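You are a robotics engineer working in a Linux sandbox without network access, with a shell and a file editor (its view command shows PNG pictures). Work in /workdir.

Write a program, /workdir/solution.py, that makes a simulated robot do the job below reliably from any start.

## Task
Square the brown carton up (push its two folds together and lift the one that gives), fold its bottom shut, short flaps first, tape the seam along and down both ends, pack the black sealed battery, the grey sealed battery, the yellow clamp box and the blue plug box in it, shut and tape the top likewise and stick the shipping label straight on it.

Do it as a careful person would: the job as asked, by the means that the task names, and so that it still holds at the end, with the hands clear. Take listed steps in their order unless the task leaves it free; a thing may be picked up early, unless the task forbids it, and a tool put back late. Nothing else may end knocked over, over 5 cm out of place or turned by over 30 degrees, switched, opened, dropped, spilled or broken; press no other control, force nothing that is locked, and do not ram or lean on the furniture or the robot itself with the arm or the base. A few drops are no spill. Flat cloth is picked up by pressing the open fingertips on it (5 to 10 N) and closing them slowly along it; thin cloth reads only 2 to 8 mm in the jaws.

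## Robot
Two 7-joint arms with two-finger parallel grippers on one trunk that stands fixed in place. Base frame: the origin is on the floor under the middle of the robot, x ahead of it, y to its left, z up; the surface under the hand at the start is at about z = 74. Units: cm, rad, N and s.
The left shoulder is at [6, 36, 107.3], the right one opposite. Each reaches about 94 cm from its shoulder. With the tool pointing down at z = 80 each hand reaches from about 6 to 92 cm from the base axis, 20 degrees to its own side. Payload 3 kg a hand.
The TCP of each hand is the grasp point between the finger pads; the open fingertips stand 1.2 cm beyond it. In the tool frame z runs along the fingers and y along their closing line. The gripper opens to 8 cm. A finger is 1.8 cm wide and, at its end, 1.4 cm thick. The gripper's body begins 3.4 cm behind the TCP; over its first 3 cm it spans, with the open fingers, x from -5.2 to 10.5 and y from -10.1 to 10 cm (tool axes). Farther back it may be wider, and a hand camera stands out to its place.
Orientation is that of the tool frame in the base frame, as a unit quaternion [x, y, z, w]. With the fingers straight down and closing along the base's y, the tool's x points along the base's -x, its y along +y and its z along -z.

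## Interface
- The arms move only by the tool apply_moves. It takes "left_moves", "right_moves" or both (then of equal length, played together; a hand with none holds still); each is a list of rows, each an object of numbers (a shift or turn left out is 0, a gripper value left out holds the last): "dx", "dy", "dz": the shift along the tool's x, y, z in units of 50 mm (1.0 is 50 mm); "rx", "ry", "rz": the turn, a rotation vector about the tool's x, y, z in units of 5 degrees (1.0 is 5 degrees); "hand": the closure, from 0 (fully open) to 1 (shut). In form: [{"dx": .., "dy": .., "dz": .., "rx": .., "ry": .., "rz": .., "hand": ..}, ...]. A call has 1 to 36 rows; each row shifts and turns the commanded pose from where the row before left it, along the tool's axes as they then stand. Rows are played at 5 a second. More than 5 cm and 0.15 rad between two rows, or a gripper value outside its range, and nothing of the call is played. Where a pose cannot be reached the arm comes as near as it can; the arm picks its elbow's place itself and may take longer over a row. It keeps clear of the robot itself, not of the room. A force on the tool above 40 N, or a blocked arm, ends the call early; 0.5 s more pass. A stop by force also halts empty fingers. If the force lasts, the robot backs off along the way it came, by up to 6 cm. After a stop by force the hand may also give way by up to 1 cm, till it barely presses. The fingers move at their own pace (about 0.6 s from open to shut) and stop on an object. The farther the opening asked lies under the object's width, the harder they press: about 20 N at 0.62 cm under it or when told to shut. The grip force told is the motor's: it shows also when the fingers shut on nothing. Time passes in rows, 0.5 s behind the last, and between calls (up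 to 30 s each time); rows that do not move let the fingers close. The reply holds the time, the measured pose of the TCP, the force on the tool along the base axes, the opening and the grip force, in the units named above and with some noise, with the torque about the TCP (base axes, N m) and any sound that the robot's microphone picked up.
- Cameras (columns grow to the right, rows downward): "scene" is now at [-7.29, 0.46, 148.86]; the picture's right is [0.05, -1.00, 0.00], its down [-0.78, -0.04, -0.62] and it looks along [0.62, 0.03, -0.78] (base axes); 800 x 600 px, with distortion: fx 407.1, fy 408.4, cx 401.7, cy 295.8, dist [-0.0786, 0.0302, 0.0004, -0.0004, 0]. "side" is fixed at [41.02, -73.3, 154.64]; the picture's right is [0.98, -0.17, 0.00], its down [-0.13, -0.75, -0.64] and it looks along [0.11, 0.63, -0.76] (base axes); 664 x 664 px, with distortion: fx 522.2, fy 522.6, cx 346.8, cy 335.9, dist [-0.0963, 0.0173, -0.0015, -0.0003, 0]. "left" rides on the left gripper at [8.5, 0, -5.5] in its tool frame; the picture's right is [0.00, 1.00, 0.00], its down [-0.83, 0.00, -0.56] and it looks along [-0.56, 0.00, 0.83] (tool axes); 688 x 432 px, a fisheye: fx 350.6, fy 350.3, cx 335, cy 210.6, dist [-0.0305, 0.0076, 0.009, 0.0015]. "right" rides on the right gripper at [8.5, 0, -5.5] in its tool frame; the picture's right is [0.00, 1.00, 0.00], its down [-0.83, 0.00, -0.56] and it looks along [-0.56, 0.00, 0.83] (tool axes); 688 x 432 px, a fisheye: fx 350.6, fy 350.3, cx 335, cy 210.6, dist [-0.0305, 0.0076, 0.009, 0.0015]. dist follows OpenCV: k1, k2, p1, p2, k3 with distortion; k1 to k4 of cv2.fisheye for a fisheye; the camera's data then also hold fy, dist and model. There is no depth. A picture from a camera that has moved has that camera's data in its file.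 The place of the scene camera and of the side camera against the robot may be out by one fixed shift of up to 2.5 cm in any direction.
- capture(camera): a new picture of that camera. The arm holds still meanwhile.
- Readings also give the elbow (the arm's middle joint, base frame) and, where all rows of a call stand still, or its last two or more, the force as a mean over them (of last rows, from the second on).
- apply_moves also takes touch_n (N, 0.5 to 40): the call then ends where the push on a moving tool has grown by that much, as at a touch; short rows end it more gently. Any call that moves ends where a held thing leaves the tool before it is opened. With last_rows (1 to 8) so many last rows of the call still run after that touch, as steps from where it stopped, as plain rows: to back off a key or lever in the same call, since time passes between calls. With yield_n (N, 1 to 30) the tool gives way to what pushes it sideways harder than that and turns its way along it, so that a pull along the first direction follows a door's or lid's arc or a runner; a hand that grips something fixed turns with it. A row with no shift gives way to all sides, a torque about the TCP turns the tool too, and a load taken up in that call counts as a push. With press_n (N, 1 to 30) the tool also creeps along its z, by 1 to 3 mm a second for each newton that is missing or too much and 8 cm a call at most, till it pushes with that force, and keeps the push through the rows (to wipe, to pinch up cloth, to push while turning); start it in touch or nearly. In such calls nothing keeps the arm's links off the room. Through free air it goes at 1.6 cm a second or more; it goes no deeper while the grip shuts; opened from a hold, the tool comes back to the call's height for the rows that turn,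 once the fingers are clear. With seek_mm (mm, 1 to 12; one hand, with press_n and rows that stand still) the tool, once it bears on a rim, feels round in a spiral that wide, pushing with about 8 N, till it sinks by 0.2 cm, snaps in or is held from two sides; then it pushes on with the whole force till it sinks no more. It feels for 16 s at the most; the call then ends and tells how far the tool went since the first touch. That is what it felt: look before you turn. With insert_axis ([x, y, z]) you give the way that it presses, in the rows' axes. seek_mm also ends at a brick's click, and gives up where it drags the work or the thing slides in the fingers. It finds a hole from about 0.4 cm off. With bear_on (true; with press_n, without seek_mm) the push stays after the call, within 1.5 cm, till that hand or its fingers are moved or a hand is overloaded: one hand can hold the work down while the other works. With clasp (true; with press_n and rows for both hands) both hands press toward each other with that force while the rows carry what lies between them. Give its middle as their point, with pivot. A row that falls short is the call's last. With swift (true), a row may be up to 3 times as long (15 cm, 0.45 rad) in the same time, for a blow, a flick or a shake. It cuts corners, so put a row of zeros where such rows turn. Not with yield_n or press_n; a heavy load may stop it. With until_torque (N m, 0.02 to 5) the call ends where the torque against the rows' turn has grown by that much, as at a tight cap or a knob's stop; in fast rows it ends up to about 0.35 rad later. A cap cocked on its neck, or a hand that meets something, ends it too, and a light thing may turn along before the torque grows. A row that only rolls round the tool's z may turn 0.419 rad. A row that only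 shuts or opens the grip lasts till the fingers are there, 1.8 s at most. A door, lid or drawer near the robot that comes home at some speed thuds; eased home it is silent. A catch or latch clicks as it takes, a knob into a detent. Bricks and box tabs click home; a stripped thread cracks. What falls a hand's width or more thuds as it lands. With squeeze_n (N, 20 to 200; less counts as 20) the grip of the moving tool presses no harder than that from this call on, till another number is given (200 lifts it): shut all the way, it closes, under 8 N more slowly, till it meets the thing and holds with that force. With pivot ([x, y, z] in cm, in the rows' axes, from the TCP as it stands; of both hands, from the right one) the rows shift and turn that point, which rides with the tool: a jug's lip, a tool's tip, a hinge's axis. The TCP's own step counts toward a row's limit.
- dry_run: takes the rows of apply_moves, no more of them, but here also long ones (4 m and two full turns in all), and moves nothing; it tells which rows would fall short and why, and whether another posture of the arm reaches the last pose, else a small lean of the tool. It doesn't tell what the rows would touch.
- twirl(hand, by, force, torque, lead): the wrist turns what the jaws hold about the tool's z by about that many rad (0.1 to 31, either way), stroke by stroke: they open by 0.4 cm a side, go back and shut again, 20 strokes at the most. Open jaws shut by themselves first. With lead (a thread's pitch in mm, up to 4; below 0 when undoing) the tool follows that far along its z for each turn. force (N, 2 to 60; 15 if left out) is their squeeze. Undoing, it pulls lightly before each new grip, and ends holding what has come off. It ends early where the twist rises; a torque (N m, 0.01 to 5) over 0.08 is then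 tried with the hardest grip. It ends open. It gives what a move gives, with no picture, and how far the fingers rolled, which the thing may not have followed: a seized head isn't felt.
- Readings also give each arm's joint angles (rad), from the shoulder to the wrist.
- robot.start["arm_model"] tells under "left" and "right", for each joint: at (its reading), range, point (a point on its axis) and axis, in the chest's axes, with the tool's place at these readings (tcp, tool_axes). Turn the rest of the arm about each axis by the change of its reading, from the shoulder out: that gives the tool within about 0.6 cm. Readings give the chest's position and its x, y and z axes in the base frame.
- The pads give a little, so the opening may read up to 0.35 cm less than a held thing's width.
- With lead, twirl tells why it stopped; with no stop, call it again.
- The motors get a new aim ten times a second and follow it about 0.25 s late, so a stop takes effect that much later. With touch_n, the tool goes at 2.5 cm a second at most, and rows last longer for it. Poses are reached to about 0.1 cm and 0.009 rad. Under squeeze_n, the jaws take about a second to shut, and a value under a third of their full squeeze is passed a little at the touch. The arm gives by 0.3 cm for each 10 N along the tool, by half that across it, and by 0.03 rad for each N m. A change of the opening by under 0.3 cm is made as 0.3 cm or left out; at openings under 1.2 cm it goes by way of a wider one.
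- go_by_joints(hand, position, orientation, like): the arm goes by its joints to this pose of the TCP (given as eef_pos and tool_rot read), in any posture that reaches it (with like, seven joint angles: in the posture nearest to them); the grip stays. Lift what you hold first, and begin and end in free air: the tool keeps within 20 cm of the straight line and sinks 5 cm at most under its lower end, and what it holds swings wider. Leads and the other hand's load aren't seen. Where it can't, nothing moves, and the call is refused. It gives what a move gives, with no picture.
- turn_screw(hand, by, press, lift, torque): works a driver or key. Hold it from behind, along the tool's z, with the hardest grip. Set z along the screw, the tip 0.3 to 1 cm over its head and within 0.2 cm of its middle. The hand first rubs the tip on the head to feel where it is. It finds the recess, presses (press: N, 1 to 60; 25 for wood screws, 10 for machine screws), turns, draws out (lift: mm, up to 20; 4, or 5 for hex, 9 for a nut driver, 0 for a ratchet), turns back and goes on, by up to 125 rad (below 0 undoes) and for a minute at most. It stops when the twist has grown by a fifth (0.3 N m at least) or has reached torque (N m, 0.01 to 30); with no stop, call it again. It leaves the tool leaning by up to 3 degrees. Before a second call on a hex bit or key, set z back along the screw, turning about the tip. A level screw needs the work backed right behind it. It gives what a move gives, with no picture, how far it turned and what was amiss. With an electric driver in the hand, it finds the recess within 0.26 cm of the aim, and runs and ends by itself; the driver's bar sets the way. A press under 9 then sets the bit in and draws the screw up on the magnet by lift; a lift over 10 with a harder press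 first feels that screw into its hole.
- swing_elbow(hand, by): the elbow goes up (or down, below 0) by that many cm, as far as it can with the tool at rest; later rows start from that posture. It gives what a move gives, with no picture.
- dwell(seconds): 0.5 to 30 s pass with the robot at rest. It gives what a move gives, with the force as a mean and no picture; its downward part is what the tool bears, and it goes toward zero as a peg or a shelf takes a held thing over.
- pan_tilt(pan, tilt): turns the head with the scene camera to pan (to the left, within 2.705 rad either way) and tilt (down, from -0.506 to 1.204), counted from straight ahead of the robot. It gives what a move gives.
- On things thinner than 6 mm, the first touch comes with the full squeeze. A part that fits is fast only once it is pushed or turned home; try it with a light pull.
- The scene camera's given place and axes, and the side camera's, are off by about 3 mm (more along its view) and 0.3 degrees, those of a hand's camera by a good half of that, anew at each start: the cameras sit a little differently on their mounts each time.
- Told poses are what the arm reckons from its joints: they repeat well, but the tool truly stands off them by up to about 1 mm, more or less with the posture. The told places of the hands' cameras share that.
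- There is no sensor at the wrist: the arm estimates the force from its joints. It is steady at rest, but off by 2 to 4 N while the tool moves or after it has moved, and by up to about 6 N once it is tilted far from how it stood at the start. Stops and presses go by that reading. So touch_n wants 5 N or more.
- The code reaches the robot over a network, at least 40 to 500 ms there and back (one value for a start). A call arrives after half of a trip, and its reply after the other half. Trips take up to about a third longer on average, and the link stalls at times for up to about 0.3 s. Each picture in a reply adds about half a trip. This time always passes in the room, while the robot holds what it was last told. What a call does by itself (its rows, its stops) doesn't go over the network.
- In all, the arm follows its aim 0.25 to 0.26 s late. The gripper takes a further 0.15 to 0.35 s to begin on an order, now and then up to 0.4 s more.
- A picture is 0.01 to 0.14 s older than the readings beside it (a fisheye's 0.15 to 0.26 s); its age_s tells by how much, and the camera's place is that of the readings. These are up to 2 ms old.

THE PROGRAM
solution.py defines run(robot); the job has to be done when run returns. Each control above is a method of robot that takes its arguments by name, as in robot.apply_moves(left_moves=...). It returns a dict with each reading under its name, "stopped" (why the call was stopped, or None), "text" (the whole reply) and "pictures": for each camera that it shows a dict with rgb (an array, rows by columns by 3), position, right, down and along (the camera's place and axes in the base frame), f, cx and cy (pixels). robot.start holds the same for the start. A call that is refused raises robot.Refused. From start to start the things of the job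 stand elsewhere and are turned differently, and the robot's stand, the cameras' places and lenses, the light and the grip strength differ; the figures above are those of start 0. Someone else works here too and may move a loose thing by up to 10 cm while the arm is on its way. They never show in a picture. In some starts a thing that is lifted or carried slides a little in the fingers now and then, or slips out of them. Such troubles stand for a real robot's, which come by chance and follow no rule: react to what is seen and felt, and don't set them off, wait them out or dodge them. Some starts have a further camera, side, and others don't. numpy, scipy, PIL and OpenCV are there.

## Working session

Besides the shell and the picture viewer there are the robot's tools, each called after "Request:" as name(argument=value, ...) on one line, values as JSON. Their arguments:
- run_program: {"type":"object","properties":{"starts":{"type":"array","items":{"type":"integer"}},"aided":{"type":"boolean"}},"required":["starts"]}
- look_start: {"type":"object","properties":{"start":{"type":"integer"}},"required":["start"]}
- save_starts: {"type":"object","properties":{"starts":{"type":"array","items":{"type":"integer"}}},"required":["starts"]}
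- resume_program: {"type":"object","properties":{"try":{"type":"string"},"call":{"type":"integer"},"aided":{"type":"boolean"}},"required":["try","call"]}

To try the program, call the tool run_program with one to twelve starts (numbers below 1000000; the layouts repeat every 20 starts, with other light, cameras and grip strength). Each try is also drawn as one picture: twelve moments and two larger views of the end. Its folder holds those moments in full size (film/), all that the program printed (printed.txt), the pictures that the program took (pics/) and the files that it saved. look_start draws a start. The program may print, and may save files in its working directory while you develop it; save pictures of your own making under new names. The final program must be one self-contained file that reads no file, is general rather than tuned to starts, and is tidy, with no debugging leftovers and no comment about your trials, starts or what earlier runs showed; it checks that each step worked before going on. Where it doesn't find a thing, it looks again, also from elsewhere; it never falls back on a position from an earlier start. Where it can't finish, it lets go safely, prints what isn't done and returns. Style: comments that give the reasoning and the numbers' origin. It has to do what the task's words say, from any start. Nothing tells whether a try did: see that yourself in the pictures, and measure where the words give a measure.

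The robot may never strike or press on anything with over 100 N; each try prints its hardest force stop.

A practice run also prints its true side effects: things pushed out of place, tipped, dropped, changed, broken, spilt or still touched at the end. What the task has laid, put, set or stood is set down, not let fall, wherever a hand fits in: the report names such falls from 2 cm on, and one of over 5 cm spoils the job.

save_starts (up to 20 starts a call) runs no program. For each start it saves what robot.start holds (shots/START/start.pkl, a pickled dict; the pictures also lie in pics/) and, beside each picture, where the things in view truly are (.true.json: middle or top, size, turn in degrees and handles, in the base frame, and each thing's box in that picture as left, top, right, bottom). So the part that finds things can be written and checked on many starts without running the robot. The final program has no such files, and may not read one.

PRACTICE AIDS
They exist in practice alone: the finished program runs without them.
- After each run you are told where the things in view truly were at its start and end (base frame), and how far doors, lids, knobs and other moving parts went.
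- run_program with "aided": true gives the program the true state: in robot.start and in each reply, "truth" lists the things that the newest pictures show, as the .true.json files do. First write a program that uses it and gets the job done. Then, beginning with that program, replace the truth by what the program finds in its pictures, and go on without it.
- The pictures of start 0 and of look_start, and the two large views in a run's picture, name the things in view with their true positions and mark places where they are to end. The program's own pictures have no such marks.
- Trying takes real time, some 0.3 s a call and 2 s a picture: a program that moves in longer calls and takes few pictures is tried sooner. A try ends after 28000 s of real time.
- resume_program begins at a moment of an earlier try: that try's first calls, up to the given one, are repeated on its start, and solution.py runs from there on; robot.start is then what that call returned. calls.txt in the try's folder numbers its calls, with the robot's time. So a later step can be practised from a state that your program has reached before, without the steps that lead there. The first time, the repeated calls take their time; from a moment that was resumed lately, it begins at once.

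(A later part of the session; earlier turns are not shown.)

```bash
cd /workdir && sed -n 1,480p p3_job.py
```

```text
# ------------------------------------------------------------------------------ room on the table
# A solid is a box (origin, axes, low corner, high corner); what moves among them is a cloud of points.

def solid(place, low, high, lean=0):
    return place.origin, place.axes @ rot(Y, lean), V(*low), V(*high)


def cloud(*boxes):
    """Points no more than 1.5 cm apart that fill these boxes."""
    return np.concatenate([np.stack(np.meshgrid(*[np.linspace(a, b, math.ceil((b - a) / 1.5) + 1)
                                                  for a, b in zip(low, high)]), -1).reshape(-1, 3)
                           for low, high in boxes])


def clearance(points, solids):
    least = 99.0
    for origin, axes, low, high in solids:
        local = (points - origin) @ axes
        out = np.maximum(low - local, local - high)
        least = min(least, (np.linalg.norm(np.maximum(out, 0), axis=1) + np.minimum(out.max(1), 0)).min())
    return least


def corners(solids):
    return np.concatenate([origin + block(low, high).reshape(-1, 3) @ axes.T for origin, axes, low, high in solids])


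def hand_cloud(pose, gap):
    """Fingers, their roots, the body, the camera with its bracket, and the wrist."""
    half = gap / 2
    return pose[0] + cloud(((-0.9, half, -2.1), (0.9, half + 1.4, 1.2)), ((-0.9, -half - 1.4, -2.1), (0.9, -half, 1.2)),
                           ((-1, -half - 2.6, -3.4), (1, half + 2.6, -2.1)), ((-2, -10.3, -8), (2, 10.3, -3.4)),
                           ((-5.2, -1.5, -8.5), (10.7, 1.5, -5)), ((-4.4, -4.4, -18), (4.4, 4.4, -11))) @ pose[1].T


# What the carton and the hands fill while it is squared and stood up (in the flat's frame),
# and while it is folded, taped and turned over (in the standing carton's).
SQUARING_ROOM = cloud(((-25, -14, 0), (29.5, 14, 1)), ((29, -11, 4), (35, 11, 10)), ((35, -3, 5), (38, 3, 10)),
                      ((-31, -10, 2), (-25, 10, 8)))
WORKING_ROOM = cloud(((-15, -13, 0), (15, 13, 7)), ((-11, -24, 3), (11, 24, 7)), ((13, -3, 4), (17, 3, 10)),
                     ((17, -3, 10), (25.5, 3, 21)))
FLAT_CLOUD = cloud(((-12, -13.7, 0.5), (29.1, 13.7, 0.5)))
SHOULDER = V(6, 36, 107.3)          # of the left arm, which handles the goods
EASY_REACH = 71                     # 9 cm under the arm's reach with the fingers down

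# How far the left, the right, the far and the near flap are folded in. One that was bent outward stays at 32.
UPRIGHT, SPREAD, SHUT = (0, 0, 0, 0), (0, -32, 0, 0), (90, 90, 90, 90)

GRIP_DEPTH = 0.5                    # a shallow grip keeps the hand's body high in the narrow carton
FLOOR = 2 * BOARD                   # two layers of flaps
# The goods stand side by side across the carton. The hand is nearly as wide as the carton is long,
# so each is set down near the middle and shoved toward an end by the shut fingers, which then
# open as far as there is room. Name, end, the hand's lean, and that opening (None: no shove).
PACKING = (('yellow clamp box', 1, 8, OPEN), ('blue plug box', -1, 18, OPEN),
           ('black sealed battery', -1, 18, 0), ('grey sealed battery', 1, 0, None))
PACK_Y = -2.65                      # the hand's camera and its other side both clear the long walls

GUN_GRIP = V(-2.8, -1.83, 2.95)     # on the handle, with one finger against the roll
ROLLER = V(-17.0, -3.15, 0)         # the gun's roller in the tool's axes
ROLLER_RADIUS = 1.3
LABEL_AT = V(0, -4.2, 0)            # on one long flap, half a centimetre from the edge


class Job:
    def __init__(self, robot):
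        self.robot, self.arms = robot, Arms(robot)
        self.shift = V(0, 0, 0)     # how far the scene camera stands off its told place
        self.edges = self.flat = self.gun = self.label = self.leaflet = None
        self.items = {}             # the goods that are still on the table
        self.start = self.station = None        # where the flat is squared, and where the carton is worked on
        self.box, self.crease, self.flaps = None, ON_FLAPS, UPRIGHT
        self.opened = 0.0           # the angle of the lying carton's short walls
        self.askew = 0.0            # by how much the tape gun has turned in the jaws
        self.free = HANDS           # the hands that hold no flap
        self.put_back = {}          # for a hand that carries something, how to set that down

    # -------------------------------------------------------------------------- after trouble

    def let_go(self):
        """Sets down what the hands carry and takes them out of the way, an empty hand first."""
        arms, failures = self.arms, (Trouble, self.robot.Refused)
        arms.settle(*HANDS)
        self.free = HANDS
        for hand in sorted(HANDS, key=lambda hand: hand in self.put_back):
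            put_back = self.put_back.pop(hand, None)
            with contextlib.suppress(*failures):
                if put_back and arms.gap(hand) > 1.5:
                    put_back()
            with contextlib.suppress(*failures):
                arms.jaws(min(OPEN, arms.gap(hand) + 2.5), hand)
                arms.one(hand, backed(arms.aim[hand], 6), step=2, may_stop=True)
                self.park([hand])

    def attempt(self, step, look_again, times=3):
        """Runs a step; after trouble the hands let go, and it starts over from a fresh look."""
        for _ in range(times - 1):
            try:
                return step()
            except (Trouble, self.robot.Refused):
                self.let_go()
                look_again()
        return step()

    # -------------------------------------------------------------------------- looking

    def view(self, camera):
        data = self.arms.take(self.robot.capture(camera=camera))['pictures'][camera]
        if camera == 'scene':
            return View(data, self.shift)
        return View(data, hand=(self.arms.pose(camera)[1], self.arms.gap(camera)))

    def park(self, hands=None):
        """High and wide, where the arms hide nothing from the scene camera and have room to unwind."""
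        poses = {hand: (V(42, 42 * SIDE[hand], TABLE + 36), rolled(hand, 45)) for hand in hands or self.free}
        self.arms.travel(36, OPEN, may_stop=True, **poses)
        for hand, pose in poses.items():
            self.arms.unwind(hand, pose)

    def watch(self, middle):
        """Pictures from both sides, 45 degrees from above, with the fingers 8 cm over the tallest flap.

        The scene camera stands in for a hand that is busy.
        """
        between = V(min(middle[0], 58) - 8, np.clip(middle[1], -8, 14), TABLE + 44)
        self.arms.travel(34, OPEN, may_stop=True, **{hand: look_pose(between + 27 * SIDE[hand] * Y, middle, SIDE[hand] * Y)
                                                     for hand in self.free})
        return [self.view(hand if hand in self.free else 'scene') for hand in HANDS]

    def look_around(self):
        """Pictures from one place after another, for as long as the caller wants more."""
        self.park()
        yield self.view('scene')
        for hand, y in (('left', 30), ('right', -28), ('left', 5), ('left', 55), ('right', -52)):
            if hand in self.free:
                self.arms.travel(36, may_stop=True, **{hand: look_pose(V(45, y, TABLE + 46), V(60, y, TABLE), -X)})
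                yield self.view(hand)
                self.park()

    def find(self, name, search, first=None, least=0.55):
        """Searches the first picture and, if the thing doesn't fit well there, further ones."""
        best, best_fit = None, 0.0
        for view in itertools.chain([first] if first else [], self.look_around()):
            found, fit = search(view)
            if fit >= least:
                return found
            if fit > best_fit:
                best, best_fit = found, fit
        if best_fit < 0.7 * least:
            raise Trouble('the %s was not found' % name)
        return best

    def tools(self):
        """The tape gun (handle, head and roll) and the label's feeder, as solids."""
        solids = []
        if self.gun:
            hub = self.gun.point(HUB)
            solids += [solid(self.gun, (-15.4, -3.1, 0), (-1.6, -0.6, 4.5)), solid(self.gun, (8, -6.3, 0), (15.4, 0, 5.8))]
            solids += [solid(Place(hub[0], hub[1], yaw), (-5, -2.1, 0), (5, 2.1, 5.8)) for yaw in (0, 45, 90, 135)]
        if self.label:
            solids.append(solid(self.label, (-5.7, -5.9, 0), (8.3, 5.9, LABEL_HIGH)))
        return solids

    def fixtures(self):
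        """The things that have to stay where they are."""
        return self.tools() + [solid(self.leaflet, (0, -21, 0), (12, 21, 31), lean=30.6)]

    def goods(self, but=None):
        return [solid(item.place, -V(*item.size) * (0.5, 0.5, 0), V(*item.size) * (0.5, 0.5, 1) + TERMINALS * Z)
                for name, item in self.items.items() if name != but]

    def find_item(self, name, first=None):
        def search(view):
            within = on_table(self.edges, 1)
            if self.box:
                within &= ~hidden_by(view, self.box.point(block((-LONG, -SHORT, 0), (LONG, SHORT, self.crease))), 1)
            for thing in self.tools():
                within &= ~hidden_by(view, corners([thing]), 1)
            return search_item(view, name, within)

        self.items[name] = self.find(name, search, first, 0.5)

    def find_flat(self, first=None):
        self.flat = self.find('carton', lambda view: search_flat(view, on_table(self.edges, -8)), first, 0.4)

    def see_flat(self):
        for _ in range(2):
            views = self.watch(self.flat.point(FLAT.mean((0, 1))))
            place, fit = match(views, 'brown', FLAT, [(self.flat.x, self.flat.y, self.flat.yaw)], (3, 3, 8))
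            if fit > 0.5:
                self.flat = place
                return
            self.find_flat()
        raise Trouble('the flat carton was not seen clearly')

    def see_tube(self):
        """Updates the place of the lying carton and the angle of its short walls."""
        views = self.watch(self.flat.point(6 * Z))
        rough = max((climb(lambda p: overlap(views, 'brown', tube(p)), (self.flat.x, self.flat.y, self.flat.yaw, angle),
                           (2, 2, 6, 10), 2) for angle in (10, 55, 90)), key=lambda found: found[1])[0]
        numbers, fit = refine(views, 'brown', tube, rough, (2, 2, 8, 10))
        if fit < 0.4:
            raise Trouble('the opened carton was not seen clearly')
        self.flat, self.opened = Place(*numbers[:3]), numbers[3]

    def see_box(self, flaps=None):
        """Updates the place of the standing carton and how far its flaps are folded in, from a guess at those."""
        def shape(numbers):
            return carton(numbers, self.crease)

        views = self.watch(self.box.point(self.crease * Z))
        start = (self.box.x, self.box.y, self.box.yaw, 0, *(flaps or self.flaps))
        rough = climb(lambda p: overlap(views, 'brown', shape(p)), start, (2, 2, 6, 0, 0, 0, 0, 0), 2)[0]
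        numbers, fit = refine(views, 'brown', shape, rough, (2, 2, 8, 3, 12, 12, 12, 12), (2, 1.2, 0.8, 0.5, 0.35))
        if fit < 0.45:
            raise Trouble('the carton does not stand as it should')
        self.box, self.flaps = Place(*numbers[:3]), tuple(numbers[4:])

    def survey(self):
        self.arms.take(self.robot.pan_tilt(pan=0.0, tilt=0.9))
        self.park()
        scene = self.view('scene')
        self.edges = self.find('table', lambda view: (table_edges(view), float(table_edges(view) is not None)), scene)
        self.find_flat(scene)
        rough = self.flat
        self.see_flat()
        # The hands' cameras stand where they are told to, so the carton shows the scene camera's shift.
        faces = self.flat.point(FLAT)
        shift, fit = refine([scene], 'brown', lambda p: faces - p, self.flat.origin - rough.origin, (3, 3, 3),
                            (3, 2, 1, 0.6, 0.4))
        if fit > 0.4 and np.linalg.norm(shift) < 4:
            self.shift, scene.eye = shift, scene.eye + shift
            self.edges = table_edges(scene) or self.edges
        self.gun = self.find('tape gun', lambda view: search_gun(view, on_table(self.edges, 1)), scene)
        self.label = self.find('label', lambda view: search_label(view, on_table(self.edges, 1)), scene)
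        leaflet, fit = search_leaflet(scene, self.edges)
        # If the card isn't made out, the hands keep off the strip at the table's back where it could stand.
        self.leaflet = leaflet if fit > 0.3 else Place(self.edges[1] - 30, 0, 0)
        for name in GOODS:
            self.find_item(name, scene)

    # -------------------------------------------------------------------------- handling the goods

    def choose_grip(self, name):
        """The grip from above with the least slant that is in reach and clear of everything else."""
        item, ways = self.items[name], []
        middle = item.place.point((item.size[2] - GRIP_DEPTH) * Z)
        outward = np.sign(item.place.local(middle + middle - SHOULDER)[:2] + 1e-9)
        others = self.fixtures() + self.goods(but=name)
        for pitch, lean, end in itertools.product((0, 16, 30, -16), (0, 12), (1, -1)):
            axes = item.place.axes @ rot(Y, -pitch * outward[0]) @ rot(X, lean * outward[1]) @ frame(-Z, end * X)
            roll = swing_and_roll('left', axes)[1]
            room = clearance(hand_cloud((middle, axes), item.size[1] + 2.4), others)
            if -60 < roll < 165 and room > -0.3:
                ways.append((abs(pitch) + 2 * lean + abs(roll - 45) / 20 + 40 * max(0, 1 - room), (middle, axes)))
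        for _, grip in sorted(ways, key=lambda way: way[0]):
            if self.arms.reaches('left', way_over('left', self.arms.aim['left'], backed(grip, 11), 16) + [grip]):
                return grip
        raise Trouble('the %s cannot be reached' % name)

    def still_there(self, name):
        """Looks with the left hand's camera; if the item has gone, finds it anew."""
        view, before = self.view('left'), self.items[name].place
        item, fit = see_item([view], name, [(before.x, before.y, before.yaw)])
        if fit < 0.55:
            self.find_item(name, view)
            return False
        item.place = Place(item.place.x, item.place.y, before.yaw + wrap(item.place.yaw - before.yaw, 180))
        self.items[name] = item
        return item.place.apart(before) < 2.5 and abs(item.place.yaw - before.yaw) < 15

    def holds(self, item):
        return abs(self.arms.gap('left') - item.size[1]) < 0.7

    def still_holds(self, item):
        """After a stop: fingers that have lost the item need a moment to close."""
        self.arms.wait(1)
        return self.holds(item)

    def pick(self, name):
        """Takes an item with the left hand and lifts it; returns the grip in the item's own frame."""
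        arms = self.arms
        for _ in range(8):
            grip, before = self.choose_grip(name), self.items[name].place
            arms.travel(self.carrying_height(), OPEN, left=backed(grip, 11))
            if not self.still_there(name):
                continue
            item = self.items[name]
            local = V(0, 0, item.size[2] - GRIP_DEPTH), before.axes.T @ grip[1]
            grip, opening = item.place(*local), min(OPEN, item.size[1] + 2.4)
            arms.go(left=backed(grip, 4.5), gap=opening)
            if not arms.go(left=grip, step=0.5, touch_n=12):
                arms.jaws(0, 'left', squeeze_n=60 if 'battery' in name else 20)         # the boxes are thin card
                self.put_back['left'] = lambda: self.set_down(item, local, item.place)
                if self.holds(item) and not arms.go(left=shifted(grip, 8 * Z), step=2, may_stop=True) and self.holds(item):
                    return local
                del self.put_back['left']
            arms.jaws(opening, 'left')
            arms.go(left=backed(grip, 11))
        raise Trouble('the %s could not be picked up' % name)

    def carrying_height(self):
        """Of the TCP, so that an item passes over the other goods or over the carton's open flaps."""
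        return 14 if self.box is None else 27

    def carry(self, item, goal):
        """Returns whether the item is still in the fingers there."""
        arms = self.arms
        stopped = arms.go(left=way_over('left', arms.aim['left'], goal, self.carrying_height()), step=3.5, may_stop=True)
        if stopped and self.still_holds(item):
            raise Trouble('the %s could not be carried to its place' % item.name)
        if stopped or not self.holds(item):
            self.put_back.pop('left', None)
            return False
        return True

    def set_down(self, item, local, place):
        """Returns whether the item arrived. It may have slid in the fingers, so the table is felt for."""
        grip = place(*local)
        if not self.carry(item, shifted(grip, 2.5 * Z)):
            return False
        self.arms.go(left=grip, step=0.4, touch_n=10)
        self.arms.jaws(min(OPEN, item.size[1] + 2.4), 'left')
        self.put_back.pop('left', None)
        self.arms.go(left=shifted(grip, 8 * Z))
        item.place = place
        return True

    def kept_free(self, route=()):
        """The cells of the plan that the carton and the hands need."""
        busy = footprint(self.station.point(WORKING_ROOM), 1.5)
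        if self.box is None:
            busy |= footprint(self.start.point(SQUARING_ROOM), 1.5)
            busy |= footprint(self.start.point(cloud(((-14, -16, 0), (14, 16, 0)))), 1)
        for place in route:
            busy |= footprint(place.point(FLAT), 2)
        return busy

    def free_spots(self, name, busy):
        """Places left of the station, clear of all else, where the open fingers fit round the item."""
        long, wide = self.items[name].size[:2]
        bodies = ~on_table(self.edges, 2)
        for thing in self.fixtures() + self.goods(but=name):
            bodies |= footprint(corners([thing]))
        busy = busy | bodies
        for other in self.items.values():
            if other.name != name:
                busy |= footprint(other.place.point([(0, side * (other.size[1] / 2 + 3.5), 0) for side in (1, -1)]), 1)
        near = (np.linalg.norm(PLAN - SHOULDER[:2], axis=2) < EASY_REACH) & (PLAN[..., 1] > self.station.y + 17)
        near &= PLAN[..., 0] > 32   # nearer than that the elbow is folded to its stop
        spots = []
        for yaw in (0, 90):
            free = near.copy()
            for mask, size in ((busy, (long + 1.5, wide + 1.5)), (bodies, (4, wide + 8))):
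                cells = np.ceil(2 * V(*size)).astype(int)[::1 if yaw == 0 else -1]
                free &= cv2.dilate(mask.astype(np.uint8), np.ones(cells, np.uint8)) == 0
            spots += [Place(x, y, yaw) for x, y in PLAN[::2, ::2][free[::2, ::2]]]
        # Filling up from the corner next to the station leaves the most room for the next one.
        return sorted(spots, key=lambda spot: math.hypot(spot.x - self.station.x - 10, spot.y - self.station.y - 25))

    def set_aside(self, name, local, busy):
        item, others = self.items[name], self.fixtures() + self.goods(but=name)
        tried = []
        for spot in self.free_spots(name, busy):
            for place in (spot, Place(spot.x, spot.y, spot.yaw + 180)):
                grip = place(*local)
                if (not -60 < swing_and_roll('left', grip[1])[1] < 135
                        or any(place.apart(other) < 4 and place.yaw == other.yaw for other in tried)):
                    continue
                tried.append(place)
                way = way_over('left', self.arms.aim['left'], grip, self.carrying_height())
                if clearance(hand_cloud(grip, item.size[1] + 2.4), others) > 0.8 and self.arms.reaches('left', way):
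                    if not self.set_down(item, local, place):
                        self.find_item(name)
                    return
        raise Trouble('there is no room for the %s' % name)

    # -------------------------------------------------------------------------- making room

    def choose_station(self):
        """Both arms work best 52 cm ahead and a little to the left; the fixtures may ask for more."""
        fixtures = self.fixtures()

        def first_clear(places, room):
            rooms = [min(1.0, clearance(place.point(room), fixtures)) for place in places]
            return places[int(np.argmax(rooms))]

        xs = [x for x in (52, 51, 50, 49, 48) if x > self.edges[0] + 14] or [self.edges[0] + 14]
        self.station = first_clear([Place(x, y, 0) for y in range(7, 15) for x in xs], WORKING_ROOM)
        # Squaring takes 32 cm to the left, and beyond that the goods need 17 cm of table.
        first = int(np.clip(self.edges[3] - 49, 5, 13))
        self.start = first_clear([Place(self.station.x, y, -90) for y in range(first, 26)], SQUARING_ROOM)

    def drag_route(self):
        """The flat's way to its start, bowed as little as it takes to pass the fixtures and stay on the table."""
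        fixtures, (front, back, _, _) = self.fixtures(), self.edges
        turn = wrap(self.start.yaw - self.flat.yaw)

        def route(bow):
            return [Place(*(self.flat.origin * (1 - t) + self.start.origin * t + bow * sin(180 * t))[:2],
                          self.flat.yaw + turn * t) for t in np.linspace(0, 1, 13)]

        def cost(bow):
            places = route(bow)[1:]
            tight = sum(max(0, 1.5 - clearance(place.point(FLAT_CLOUD), fixtures)) for place in places)
            over = sum(max(0, front + 6 - x, x - 76) for place in places for x in place.point([-9 * X, 11 * X])[:, 0])
            return np.linalg.norm(bow) + 20 * (tight + over)

        return route(min((V(x, y, 0) for x in range(-9, 10, 3) for y in range(-3, 19, 3)), key=cost))

    def clear_way(self, route):
        """Moves the goods out of the carton's way, and to where the left hand can later take them."""
        busy = self.kept_free(route)

        def in_the_way(item):
            return ((footprint(item.faces()) & busy).any() or item.place.y < self.station.y + 17
                    or np.linalg.norm((item.place.origin - SHOULDER)[:2]) > EASY_REACH + 4)

        for moved in range(10):
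            names = [name for name, item in self.items.items() if in_the_way(item)]
            if not names:
                return moved
            # Those on the left go first, since they may stand where the others are to go.
            name = max(names, key=lambda name: self.items[name].place.y)
            self.set_aside(name, self.pick(name), busy)
        raise Trouble('the goods could not be moved out of the way')

    def drag(self, route):
        """Both hands press on the flat with about 8 N and slide it, 55 degrees at most with one hold."""
        route = [place for place in route if abs(place.yaw - self.flat.yaw) <= 55]
        yaw = wrap(route[len(route) // 2].yaw)
        ahead = 1 if abs(wrap(yaw + 90)) < 120 else -1      # the left hand takes the point that lies further left
        axes, spots = {}, {}
        for hand, side in SIDE.items():
            # The cameras point away from each other, as far as the wrists allow. Hands that stand
            # one behind the other also keep to their own sides.
            away = frame(-Z, -ahead * side * X)
            rolls = [swing_and_roll(hand, place.axes @ away)[1] for place in route]
            axes[hand] = rot(Z, side * max(0, max(rolls) - 130)) @ away
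            spots[hand] = V(1 - 10 * ahead * side, 4 * side * cos(self.flat.yaw), 0)
        self.arms.travel(22, OPEN, **{hand: self.flat(spots[hand] + 3.2 * Z, axes[hand]) for hand in HANDS})
        for hand in HANDS:
            self.arms.one(hand, self.flat(spots[hand] + 1.0 * Z, axes[hand]), step=0.3, touch_n=7)
            spots[hand][2] = min(self.arms.pose(hand)[0][2] - TABLE, 2.6) - 0.35
        self.arms.go(**{hand: [place(spots[hand], axes[hand]) for place in route] for hand in HANDS}, step=1.5, turn=3)
        self.arms.go(**{hand: shifted(self.arms.aim[hand], 3 * Z) for hand in HANDS}, step=1.5)
        self.flat = route[-1]

    def lay_out_flat(self):
        for _ in range(7):
            self.choose_station()
            route = self.drag_route()
            if self.clear_way(route):
                self.see_flat()
            elif self.flat.apart(self.start) < 1.5 and abs(wrap(self.flat.yaw + 90)) < 3:
                return
            else:
                self.drag(route)
                self.see_flat()
        raise Trouble('the flat carton could not be moved into place')

    # -------------------------------------------------------------------------- squaring

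    def push_folds(self, angle):
        """The left fingers stop the lower fold, the right ones push the upper one and lift it.

        Folded card springs back by about 42 degrees if it has been held a while, and by far more
        if not, so the walls are held at 135 degrees before they are let go at 90.
        """
        flat, arms = self.flat, self.arms

        def stop(lean, u=-12.5, high=0.12):
            return flat(V(u, 0, high + 1.8 * sin(lean)), frame(slant(X, lean), -X), TIP_AFT)

        def pusher(u, high, lean=12):
            return flat(V(u, 0, high), frame(slant(-X, lean), -X), TIP_FORE)

        def on_fold(deg, rise, squeeze):
            """Where the upper fold lies at that angle (the walls are 24 and 17 long between their creases)."""
```

```bash
cd /workdir && sed -n 480,800p p3_job.py
```

```text
            """Where the upper fold lies at that angle (the walls are 24 and 17 long between their creases)."""
            reach = V(24 + 17 * cos(deg), 0, 17 * sin(deg))
            u, _, high = rot(Y, -rise) @ (reach - squeeze * unit(reach))
            return pusher(u - 12.6, high + 0.48, 12 - 0.17 * max(0, deg - 40))

        if angle < 15:
            arms.travel(16, 6.4, left=stop(5, -13.4, 1.2), right=pusher(30.6, 2))
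            arms.go(left=[stop(5, -13.4), stop(5, -12.3)], right=[pusher(30.4, 1.1), pusher(29.6, 1.1)], step=1)
            arms.go(right=[on_fold(*point) for point in ((2, 0, 0), (2, 0, 0.4), (4, 0.5, 0.7), (8, 1, 0.7), (14, 2, 0.6),
                                                         (22, 2, 0.4), (30, 2, 0.3))], step=0.5)
        else:
            arms.travel(26, 6.4, left=stop(28, -15, 1.2), right=on_fold(angle - 5, 0, -3))
            arms.go(left=stop(28), right=on_fold(angle - 5, 0, -1), step=1)
        # The left hand leans away as its wall comes up.
        rest = [point for point in ((40, 1, 12), (50, 1, 20), (60, 1, 26), (70, 0.7, 28), (76, 0.4, 28), (81, 0, 28))
                if point[0] > angle]
        arms.go(left=[stop(lean if angle < 15 else 28) for _, _, lean in rest],
                right=[on_fold(deg, rise, 0) for deg, rise, _ in rest], step=1.5, turn=5)
        expected = arms.aim['right'][0][2]
        arms.bear('right', 10, rows=4)
        held = arms.aim['right']
        arms.go(left=[stop(28, -14, 1), stop(20, -30, 22)], step=3, turn=7)
        if held[0][2] < expected - 1.2:                     # the fingers found no carton under them
            return

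        def arc(deg, lift):
            return shifted(held, flat.axes @ V(17 * (cos(deg) - cos(81)), 0, 17 * (sin(deg) - sin(81)) + lift))

        arms.go(right=[arc(deg, 0.15 * (deg > 100)) for deg in (*range(85, 131, 5), 132)], step=1.5)
        arms.wait(12)
        arms.go(right=[arc(deg, 0.25) for deg in range(130, 89, -5)] + [arc(90, 0.6), arc(90, 1.2), arc(90, 3)], step=1.5)

    def square(self):
        for _ in range(4):
            if self.opened < 15:
                self.lay_out_flat()
            elif 80 < self.opened < 105:
                return
            self.push_folds(self.opened)
            self.see_lying()
        if not 80 < self.opened < 105:
            raise Trouble('the carton does not stay square')

    def see_lying(self):
        self.see_tube()
        if self.opened < 15:
            self.see_flat()

    def turn_over(self, place, look_again, half, wide, below, above, rolls, slopes):
        """Clasps the carton between the open fingertips and turns it about the y of `place()`.

        The walls are `half` from the middle; the carton reaches `wide` ahead and behind, and
        `below` and `above` the hands. The hands roll and slope from the first number to the second.
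        """
        arms, whole = self.arms, rolls[1] - rolls[0]

        def hands(deg, off, lift):
            slope = slopes[0] + (slopes[1] - slopes[0]) * deg / whole
            high = wide * sin(deg) + max(below * cos(deg), -above * cos(deg)) + lift
            return {hand: place()(V(0, side * (half + off + 0.9 * abs(sin(slope))), high),
                                  rot(Y, rolls[0] + deg) @ frame(-side * Y, Z) @ rot(Y, -slope), TIP)
                    for hand, side in SIDE.items()}

        def squeeze():
            return (arms.force('left') - arms.force('right')) @ place().axes[:, 1] / 2

        def clasp():
            self.park()
            arms.travel(32, 7.2, **hands(0, 5.5, 5))
            arms.go(**hands(0, 1.0, 0), step=2)
            free = squeeze()
            for off in (-0.4, -0.6, -0.8, -1.0):            # each arm gives 0.4 cm to 13 N
                arms.go(**hands(0, off, 0), step=0.4)
                if squeeze() - free > 8:
                    return off
            raise Trouble('the hands did not get hold of the carton')

        off = self.attempt(clasp, look_again)
        poses = [hands(deg, off, 1.3) for deg in range(0, whole + 1, 15)]
        arms.go(**{hand: [pose[hand] for pose in poses] for hand in HANDS}, step=2, turn=5)
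        poses = [hands(whole, off, 0.1), hands(whole, 0.8, 0.1)]
        arms.go(**{hand: [pose[hand] for pose in poses] for hand in HANDS}, step=0.4)
        arms.go(**hands(whole, 5.5, 5), step=2)
        self.park()

    def stand_up(self):
        """A quarter turn brings the bottom's flaps, which point at the robot, to the top."""
        def look_again():
            self.see_lying()
            self.square()

        self.turn_over(lambda: Place(self.flat.x, self.flat.y, self.flat.yaw + 90), look_again,
                       12.35, 13.6, 8.85, 8.85, (-20, 70), (15, 15))
        self.box, self.crease = Place(self.flat.x, self.flat.y, self.flat.yaw + 180), ON_FLAPS
        self.see_box(UPRIGHT)

    def turn_upright(self):
        self.turn_over(lambda: self.box, self.see_box, 8.85, 12.35, 11.2, 7.6, (-180, 0), (-30, 22))
        self.crease = ON_BOTTOM
        self.see_box(UPRIGHT)

    # -------------------------------------------------------------------------- folding

    def on_long_flap(self, hand, out=0, radius=6.9, box=None):
        """The pose that pinches that hand's long flap, which leans out by that angle.

        The hands take opposite ends, their cameras turned away from each other.
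        """
        side = SIDE[hand]
        turn = rot(X, -side * out)
        return (box or self.box)(V(6 if side > 0 else -8, side * SHORT, self.crease + BOARD) + radius * turn @ Z,
                                 turn @ frame(-Z, side * X))

    def spread_flap(self, hold):
        """Carries the carton onto the station by both long flaps, which keeps it square. The right
        hand then bends its flap outward, so that it stays out of the way, and holds it at `hold`."""
        arms, box, station = self.arms, self.box, self.station
        outs = {'left': 0, 'right': -self.flaps[1] if self.flaps[1] < -15 else 0}
        arms.travel(self.crease + 14, 4.5, **{hand: self.on_long_flap(hand, outs[hand], 12) for hand in HANDS})
        arms.go(**{hand: self.on_long_flap(hand, outs[hand]) for hand in HANDS}, step=1.5)
        arms.jaws(0, *HANDS, squeeze_n=60)
        if not all(0.1 < arms.gap(hand) < 0.8 for hand in HANDS):
            raise Trouble('the fingers missed a flap')
        turn = wrap(station.yaw - box.yaw)
        route = [Place(*(box.origin * (1 - t) + station.origin * t)[:2], box.yaw + turn * t) for t in np.linspace(0, 1, 7)]
        arms.go(**{hand: [shifted(self.on_long_flap(hand, outs[hand], box=place), 0.6 * Z) for place in route]
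                   + [self.on_long_flap(hand, outs[hand], box=station)] for hand in HANDS}, step=2, turn=5)
        self.box, self.flaps = station, SPREAD
        arms.go(right=[self.on_long_flap('right', out) for out in (16, 32, 48, 64) if out > outs['right']], step=1, turn=4)
        arms.wait(6)
        arms.go(right=[self.on_long_flap('right', out) for out in ((64 + hold) / 2, hold)], step=1, turn=4)
        self.free = ('left',)
        arms.jaws(3.2, 'left')
        arms.go(left=self.on_long_flap('left', 0, 14))

    def release_flap(self, hold):
        self.arms.go(right=[self.on_long_flap('right', out) for out in ((hold + 34) / 2, 34)], step=1, turn=4)
        self.arms.jaws(3.2, 'right')
        self.arms.go(right=self.on_long_flap('right', 34, 14))
        self.free = HANDS

    def fold(self):
        """Folds the short flaps in and the long ones over them.

        The carton is light, so a flap is led by a fingertip on its edge: that push goes down into
        the table, where one against its face would tip the carton. Each is held a moment to set.
        """
        self.see_box(SPREAD)
        arms, box, short, long = self.arms, self.box, self.crease, self.crease + BOARD

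        def short_edge(end, deg, radius=FLAP, dz=0):
            return box(V(end * (LONG - radius * sin(deg)), 0, short + radius * cos(deg) + dz), frame(slant(Y, 20), Y), TIP_AFT)

        def on_both_short(high, y=-2.8):
            return box(V(0, y, short + high), frame(slant(Y, 25), Y), TIP_AFT)

        def left_edge(deg, radius=FLAP, dz=-0.3):
            return box(V(-9.5, SHORT - radius * sin(deg), long + radius * cos(deg) + dz),
                       frame(slant(heading(-35), 20), -heading(-35)), TIP_FORE)

        def on_left_flap(high, y):
            return box(V(-2, y, long + BOARD / 2 + high), frame(slant(-Y, 30), Y), TIP_FORE)

        def behind_right_flap(deg, radius):
            return box(V(4, radius * sin(deg) - SHORT - BOARD / 2 * cos(deg), long + radius * cos(deg) + BOARD / 2 * sin(deg)),
                       frame(slant(Y, 50), Y), TIP_FORE if deg < 40 else TIP_AFT)

        arms.travel(short + 16, 0, left=box(V(-4, 24, short + 18), rolled('left', 45)), right=short_edge(1, 0, 12))
        for end in (1, -1):
            arms.go(right=[short_edge(end, 0, 12), short_edge(end, 0, 9.3)], step=3)
            arms.go(right=[short_edge(end, deg, dz=-0.3) for deg in (0, 5, 10, 20, 30, 45, 60, 75, 90, 100, 108)], step=0.8)
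            arms.wait(3)
            arms.go(right=[short_edge(end, *point) for point in ((90,), (70,), (50, 10), (30, 13))], step=1.5)
        # The open fingers hold both short flaps down until the left long one has come over them.
        arms.go(right=[on_both_short(12), on_both_short(5)], gap=OPEN, step=3)
        arms.go(right=on_both_short(-0.2), step=1)
        arms.go(left=[left_edge(0, 13), left_edge(0, 9.5)], step=3)
        arms.go(left=[left_edge(deg) for deg in (0, 5, 10, 20, 30, 44)], step=0.8)
        out = min(-50, self.flaps[1] - 16)
        arms.go(right=[on_both_short(6, -4.8), on_both_short(14, -10.8), behind_right_flap(out, 14)], step=4)
        arms.jaws(2.4, 'right')
        arms.go(left=[left_edge(deg) for deg in (52, 60, 70, 80)] + [left_edge(89, 8.4, 0.1)],
                right=[behind_right_flap(out, radius) for radius in (14, 14, 14, 10, 7.2)], step=0.8)
        arms.wait(4)
        # The left hand moves onto its flap's face and presses the carton down while the last flap is pushed over.
        arms.go(left=[left_edge(70, FLAP, 0.2), left_edge(50, 9, 0.3), left_edge(40, 13), on_left_flap(11, 6),
                      on_left_flap(6, 3.5)], step=3)
        arms.go(left=[on_left_flap(3, 3.5), on_left_flap(0.2, 3)], step=0.8)
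        arms.bear('left', 16)
        arms.go(right=[behind_right_flap(deg, 6.8 if deg < 50 else 6) for deg in (-35, -15, 0, 15, 30, 45, 60, 75, 88)], step=1)
        arms.wait(6)
        arms.settle('left')
        arms.go(left=[on_left_flap(*point) for point in ((1, 3), (3, 3.5), (6, 5), (9, 7), (12, 9))],
                right=[behind_right_flap(*point) for point in ((70, 6), (52, 6), (30, 7), (10, 10), (0, 16))], step=2)
        self.see_box((50, 50, 89, 89))
        if min(self.flaps[:2]) < 35:
            raise Trouble('the long flaps do not stay folded')

    def fold_bottom(self):
        self.attempt(lambda: self.spread_flap(34), self.see_box)
        self.release_flap(34)
        self.fold()

    # -------------------------------------------------------------------------- taping

    def take_gun(self):
        arms = self.arms
        for _ in range(5):
            # Tilted toward the roll, the camera has the handle and the hub in one picture.
            arms.travel(self.crease + 12, OPEN, right=look_pose(self.gun.point((-14, -2, 30)), self.gun.point((-4, -1, 3)),
                                                                -self.gun.axes[:, 0]))
            view, before = self.view('right'), self.gun
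            place, fit = match([view], 'red', GUN, [(before.x, before.y, before.yaw)])
            self.gun = place if fit > 0.55 else self.find('tape gun', lambda view: search_gun(view, on_table(self.edges)), view)
            if fit <= 0.55 or place.apart(before) > 3:
                continue
            # On the handle alone a weak grip is prised open by 4 N at the roller. So the fingers
            # slide along it until one of them bears on the roll, which they push 0.8 cm ahead.
            short = self.gun(GUN_GRIP - 2 * X, DOWN)
            arms.travel(12, 5.5, right=shifted(short, 4 * Z))
            if not arms.go(right=short, step=0.5, touch_n=12):
                arms.jaws(2.7, 'right')
                arms.go(right=self.gun(GUN_GRIP + 0.8 * X, DOWN), step=0.4)
                arms.jaws(0, 'right', squeeze_n=85)
                if abs(arms.gap('right') - 2.2) < 0.5:
                    self.put_back['right'] = self.return_gun
                    return
                arms.jaws(4, 'right')
            arms.go(right=[short, shifted(short, 10 * Z)], step=2)
        raise Trouble('the tape gun could not be picked up')

    def raising_gun(self):
        """From the gun lying to the gun upright, with its head on the table all the way.

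        Held out level it would turn in the fingers by its own weight; upright it can't. Its head
        may lie under the label's free end, so it is first swung aside.
        """
        def rim(axes):
            """From the TCP to the lowest point of the roller."""
            return axes @ (ROLLER + GUN_GRIP[2] * Z) - ROLLER_RADIUS * unit(Z - axes[2, 2] * axes[:, 2])

        way = [self.gun(GUN_GRIP + 0.7 * Z, rot(Z, swung) @ rot(Y, 2) @ DOWN) for swung in (0, 22)]
        position, level = way[-1]
        turn = Rotation.from_matrix(level.T @ frame(Y, V(-sin(30), 0, cos(30)))).as_rotvec()
        for part in np.arange(1, 17) / 16:
            axes = level @ Rotation.from_rotvec(turn * part).as_matrix()
            way.append((position + rim(level) - rim(axes) + max(0, 6 * part - 4.5) * Z, axes))
        return way

    def return_gun(self):
        arms, grip, way = self.arms, self.gun(GUN_GRIP, DOWN), self.raising_gun()[::-1]
        clear = shifted(arms.aim['right'], max(0, self.crease + 5 - self.roller_at()[2]) * Z)
        arms.go(right=[clear, shifted(way[0], 14 * Z), shifted(way[0], 2 * Z)], step=3.5)
        arms.go(right=way, step=1.6, turn=6)
        arms.go(right=grip, step=0.3, touch_n=10)
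        arms.jaws(3.6, 'right')
        self.put_back.pop('right', None)
        arms.go(right=[self.gun(GUN_GRIP + by, DOWN) for by in (-1.2 * X, -1.2 * X + 12 * Z)], step=2.5)

    def handle_angle(self):
        """How the gun is turned in the jaws: its handle's top passes right under the hand's camera."""
        view, (position, axes) = self.view('right'), self.arms.pose('right')
        across = np.array([(7, y, -1.45) for y in np.arange(-3.5, 3.5, 0.05)])
        red = sample(view.colour('red')[0], view.project([position + across @ axes.T]))[0]
        if red.sum() < 15:
            raise Trouble('the tape gun is not seen in the fingers')
        return bearing(red @ across)

    def roller(self, x, high, lean, y=0):
        """The pose with the roller there; `lean` turns the handle from upright toward the robot."""
        turned = rot(Z, self.askew)
        return self.box(V(x, y, high), frame(Y, V(-sin(lean), 0, cos(lean))) @ turned.T, turned @ ROLLER)

    def roller_at(self):
        position, axes = self.arms.pose('right')
        return self.box.local(position + axes @ rot(Z, self.askew) @ ROLLER)

    def feel(self, start, toward, lean, give, most):
        """Steps the roller toward the carton until it lags its aim by `give`, or has gone `most`.

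        The wrist's give is a finer gauge than the force that the arm estimates. A weak grip is
        prised open before the wrist gives that much; it then presses as hard as it can.
        Returns the last aim, and whether the give was reached.
        """
        def lag():
            return (aim - self.roller_at()) @ toward

        aim, gone = start, 0.0
        free = lag()
        while gone < most and lag() - free < give:
            gone = min(most, gone + max(0.2, give + 0.1 - (lag() - free)))
            aim = start + gone * toward
            self.arms.go(right=self.roller(aim[0], aim[2], lean), step=0.4)
        return aim, lag() - free >= give

    def touch(self, start, toward, give):
        aim, met = self.feel(start, toward, 8, give, 3.5)
        if not met:
            raise Trouble('the roller did not meet the carton')
        return aim

    def run_tape(self):
        """Up the far wall, along the seam toward the robot, and down the near wall."""
        arms, box, top = self.arms, self.box, self.crease + 1.5 * BOARD
        wall = LONG + BOARD / 2 + ROLLER_RADIUS

        def on_both_flaps(high):
            return box(V(-7.5, 0, top + high), frame(slant(heading(-52), 33), -heading(-52)), TIP_FORE)

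        def beside_seam(high):
            return box(V(-2, 6.3, top + high), frame(slant(-Y, 38), Y), TIP_FORE)

        arms.travel(top + 12, OPEN, left=on_both_flaps(7))
        arms.go(left=on_both_flaps(0.3), step=0.8)
        arms.bear('left', 16)
        arms.go(right=self.raising_gun(), step=1.6, turn=6)
        straight, self.askew = self.handle_angle(), 0.0
        arms.go(right=[shifted(arms.aim['right'], 14 * Z), self.roller(17, 17, 8, -24), self.roller(17, 17, 8),
                       self.roller(wall + 1.6, top - 6, 8)], step=3)
        touching = self.touch(V(wall + 1.6, 0, top - 6), -X, 0.25)
        corner = self.roller_at()[0] - ROLLER_RADIUS
```

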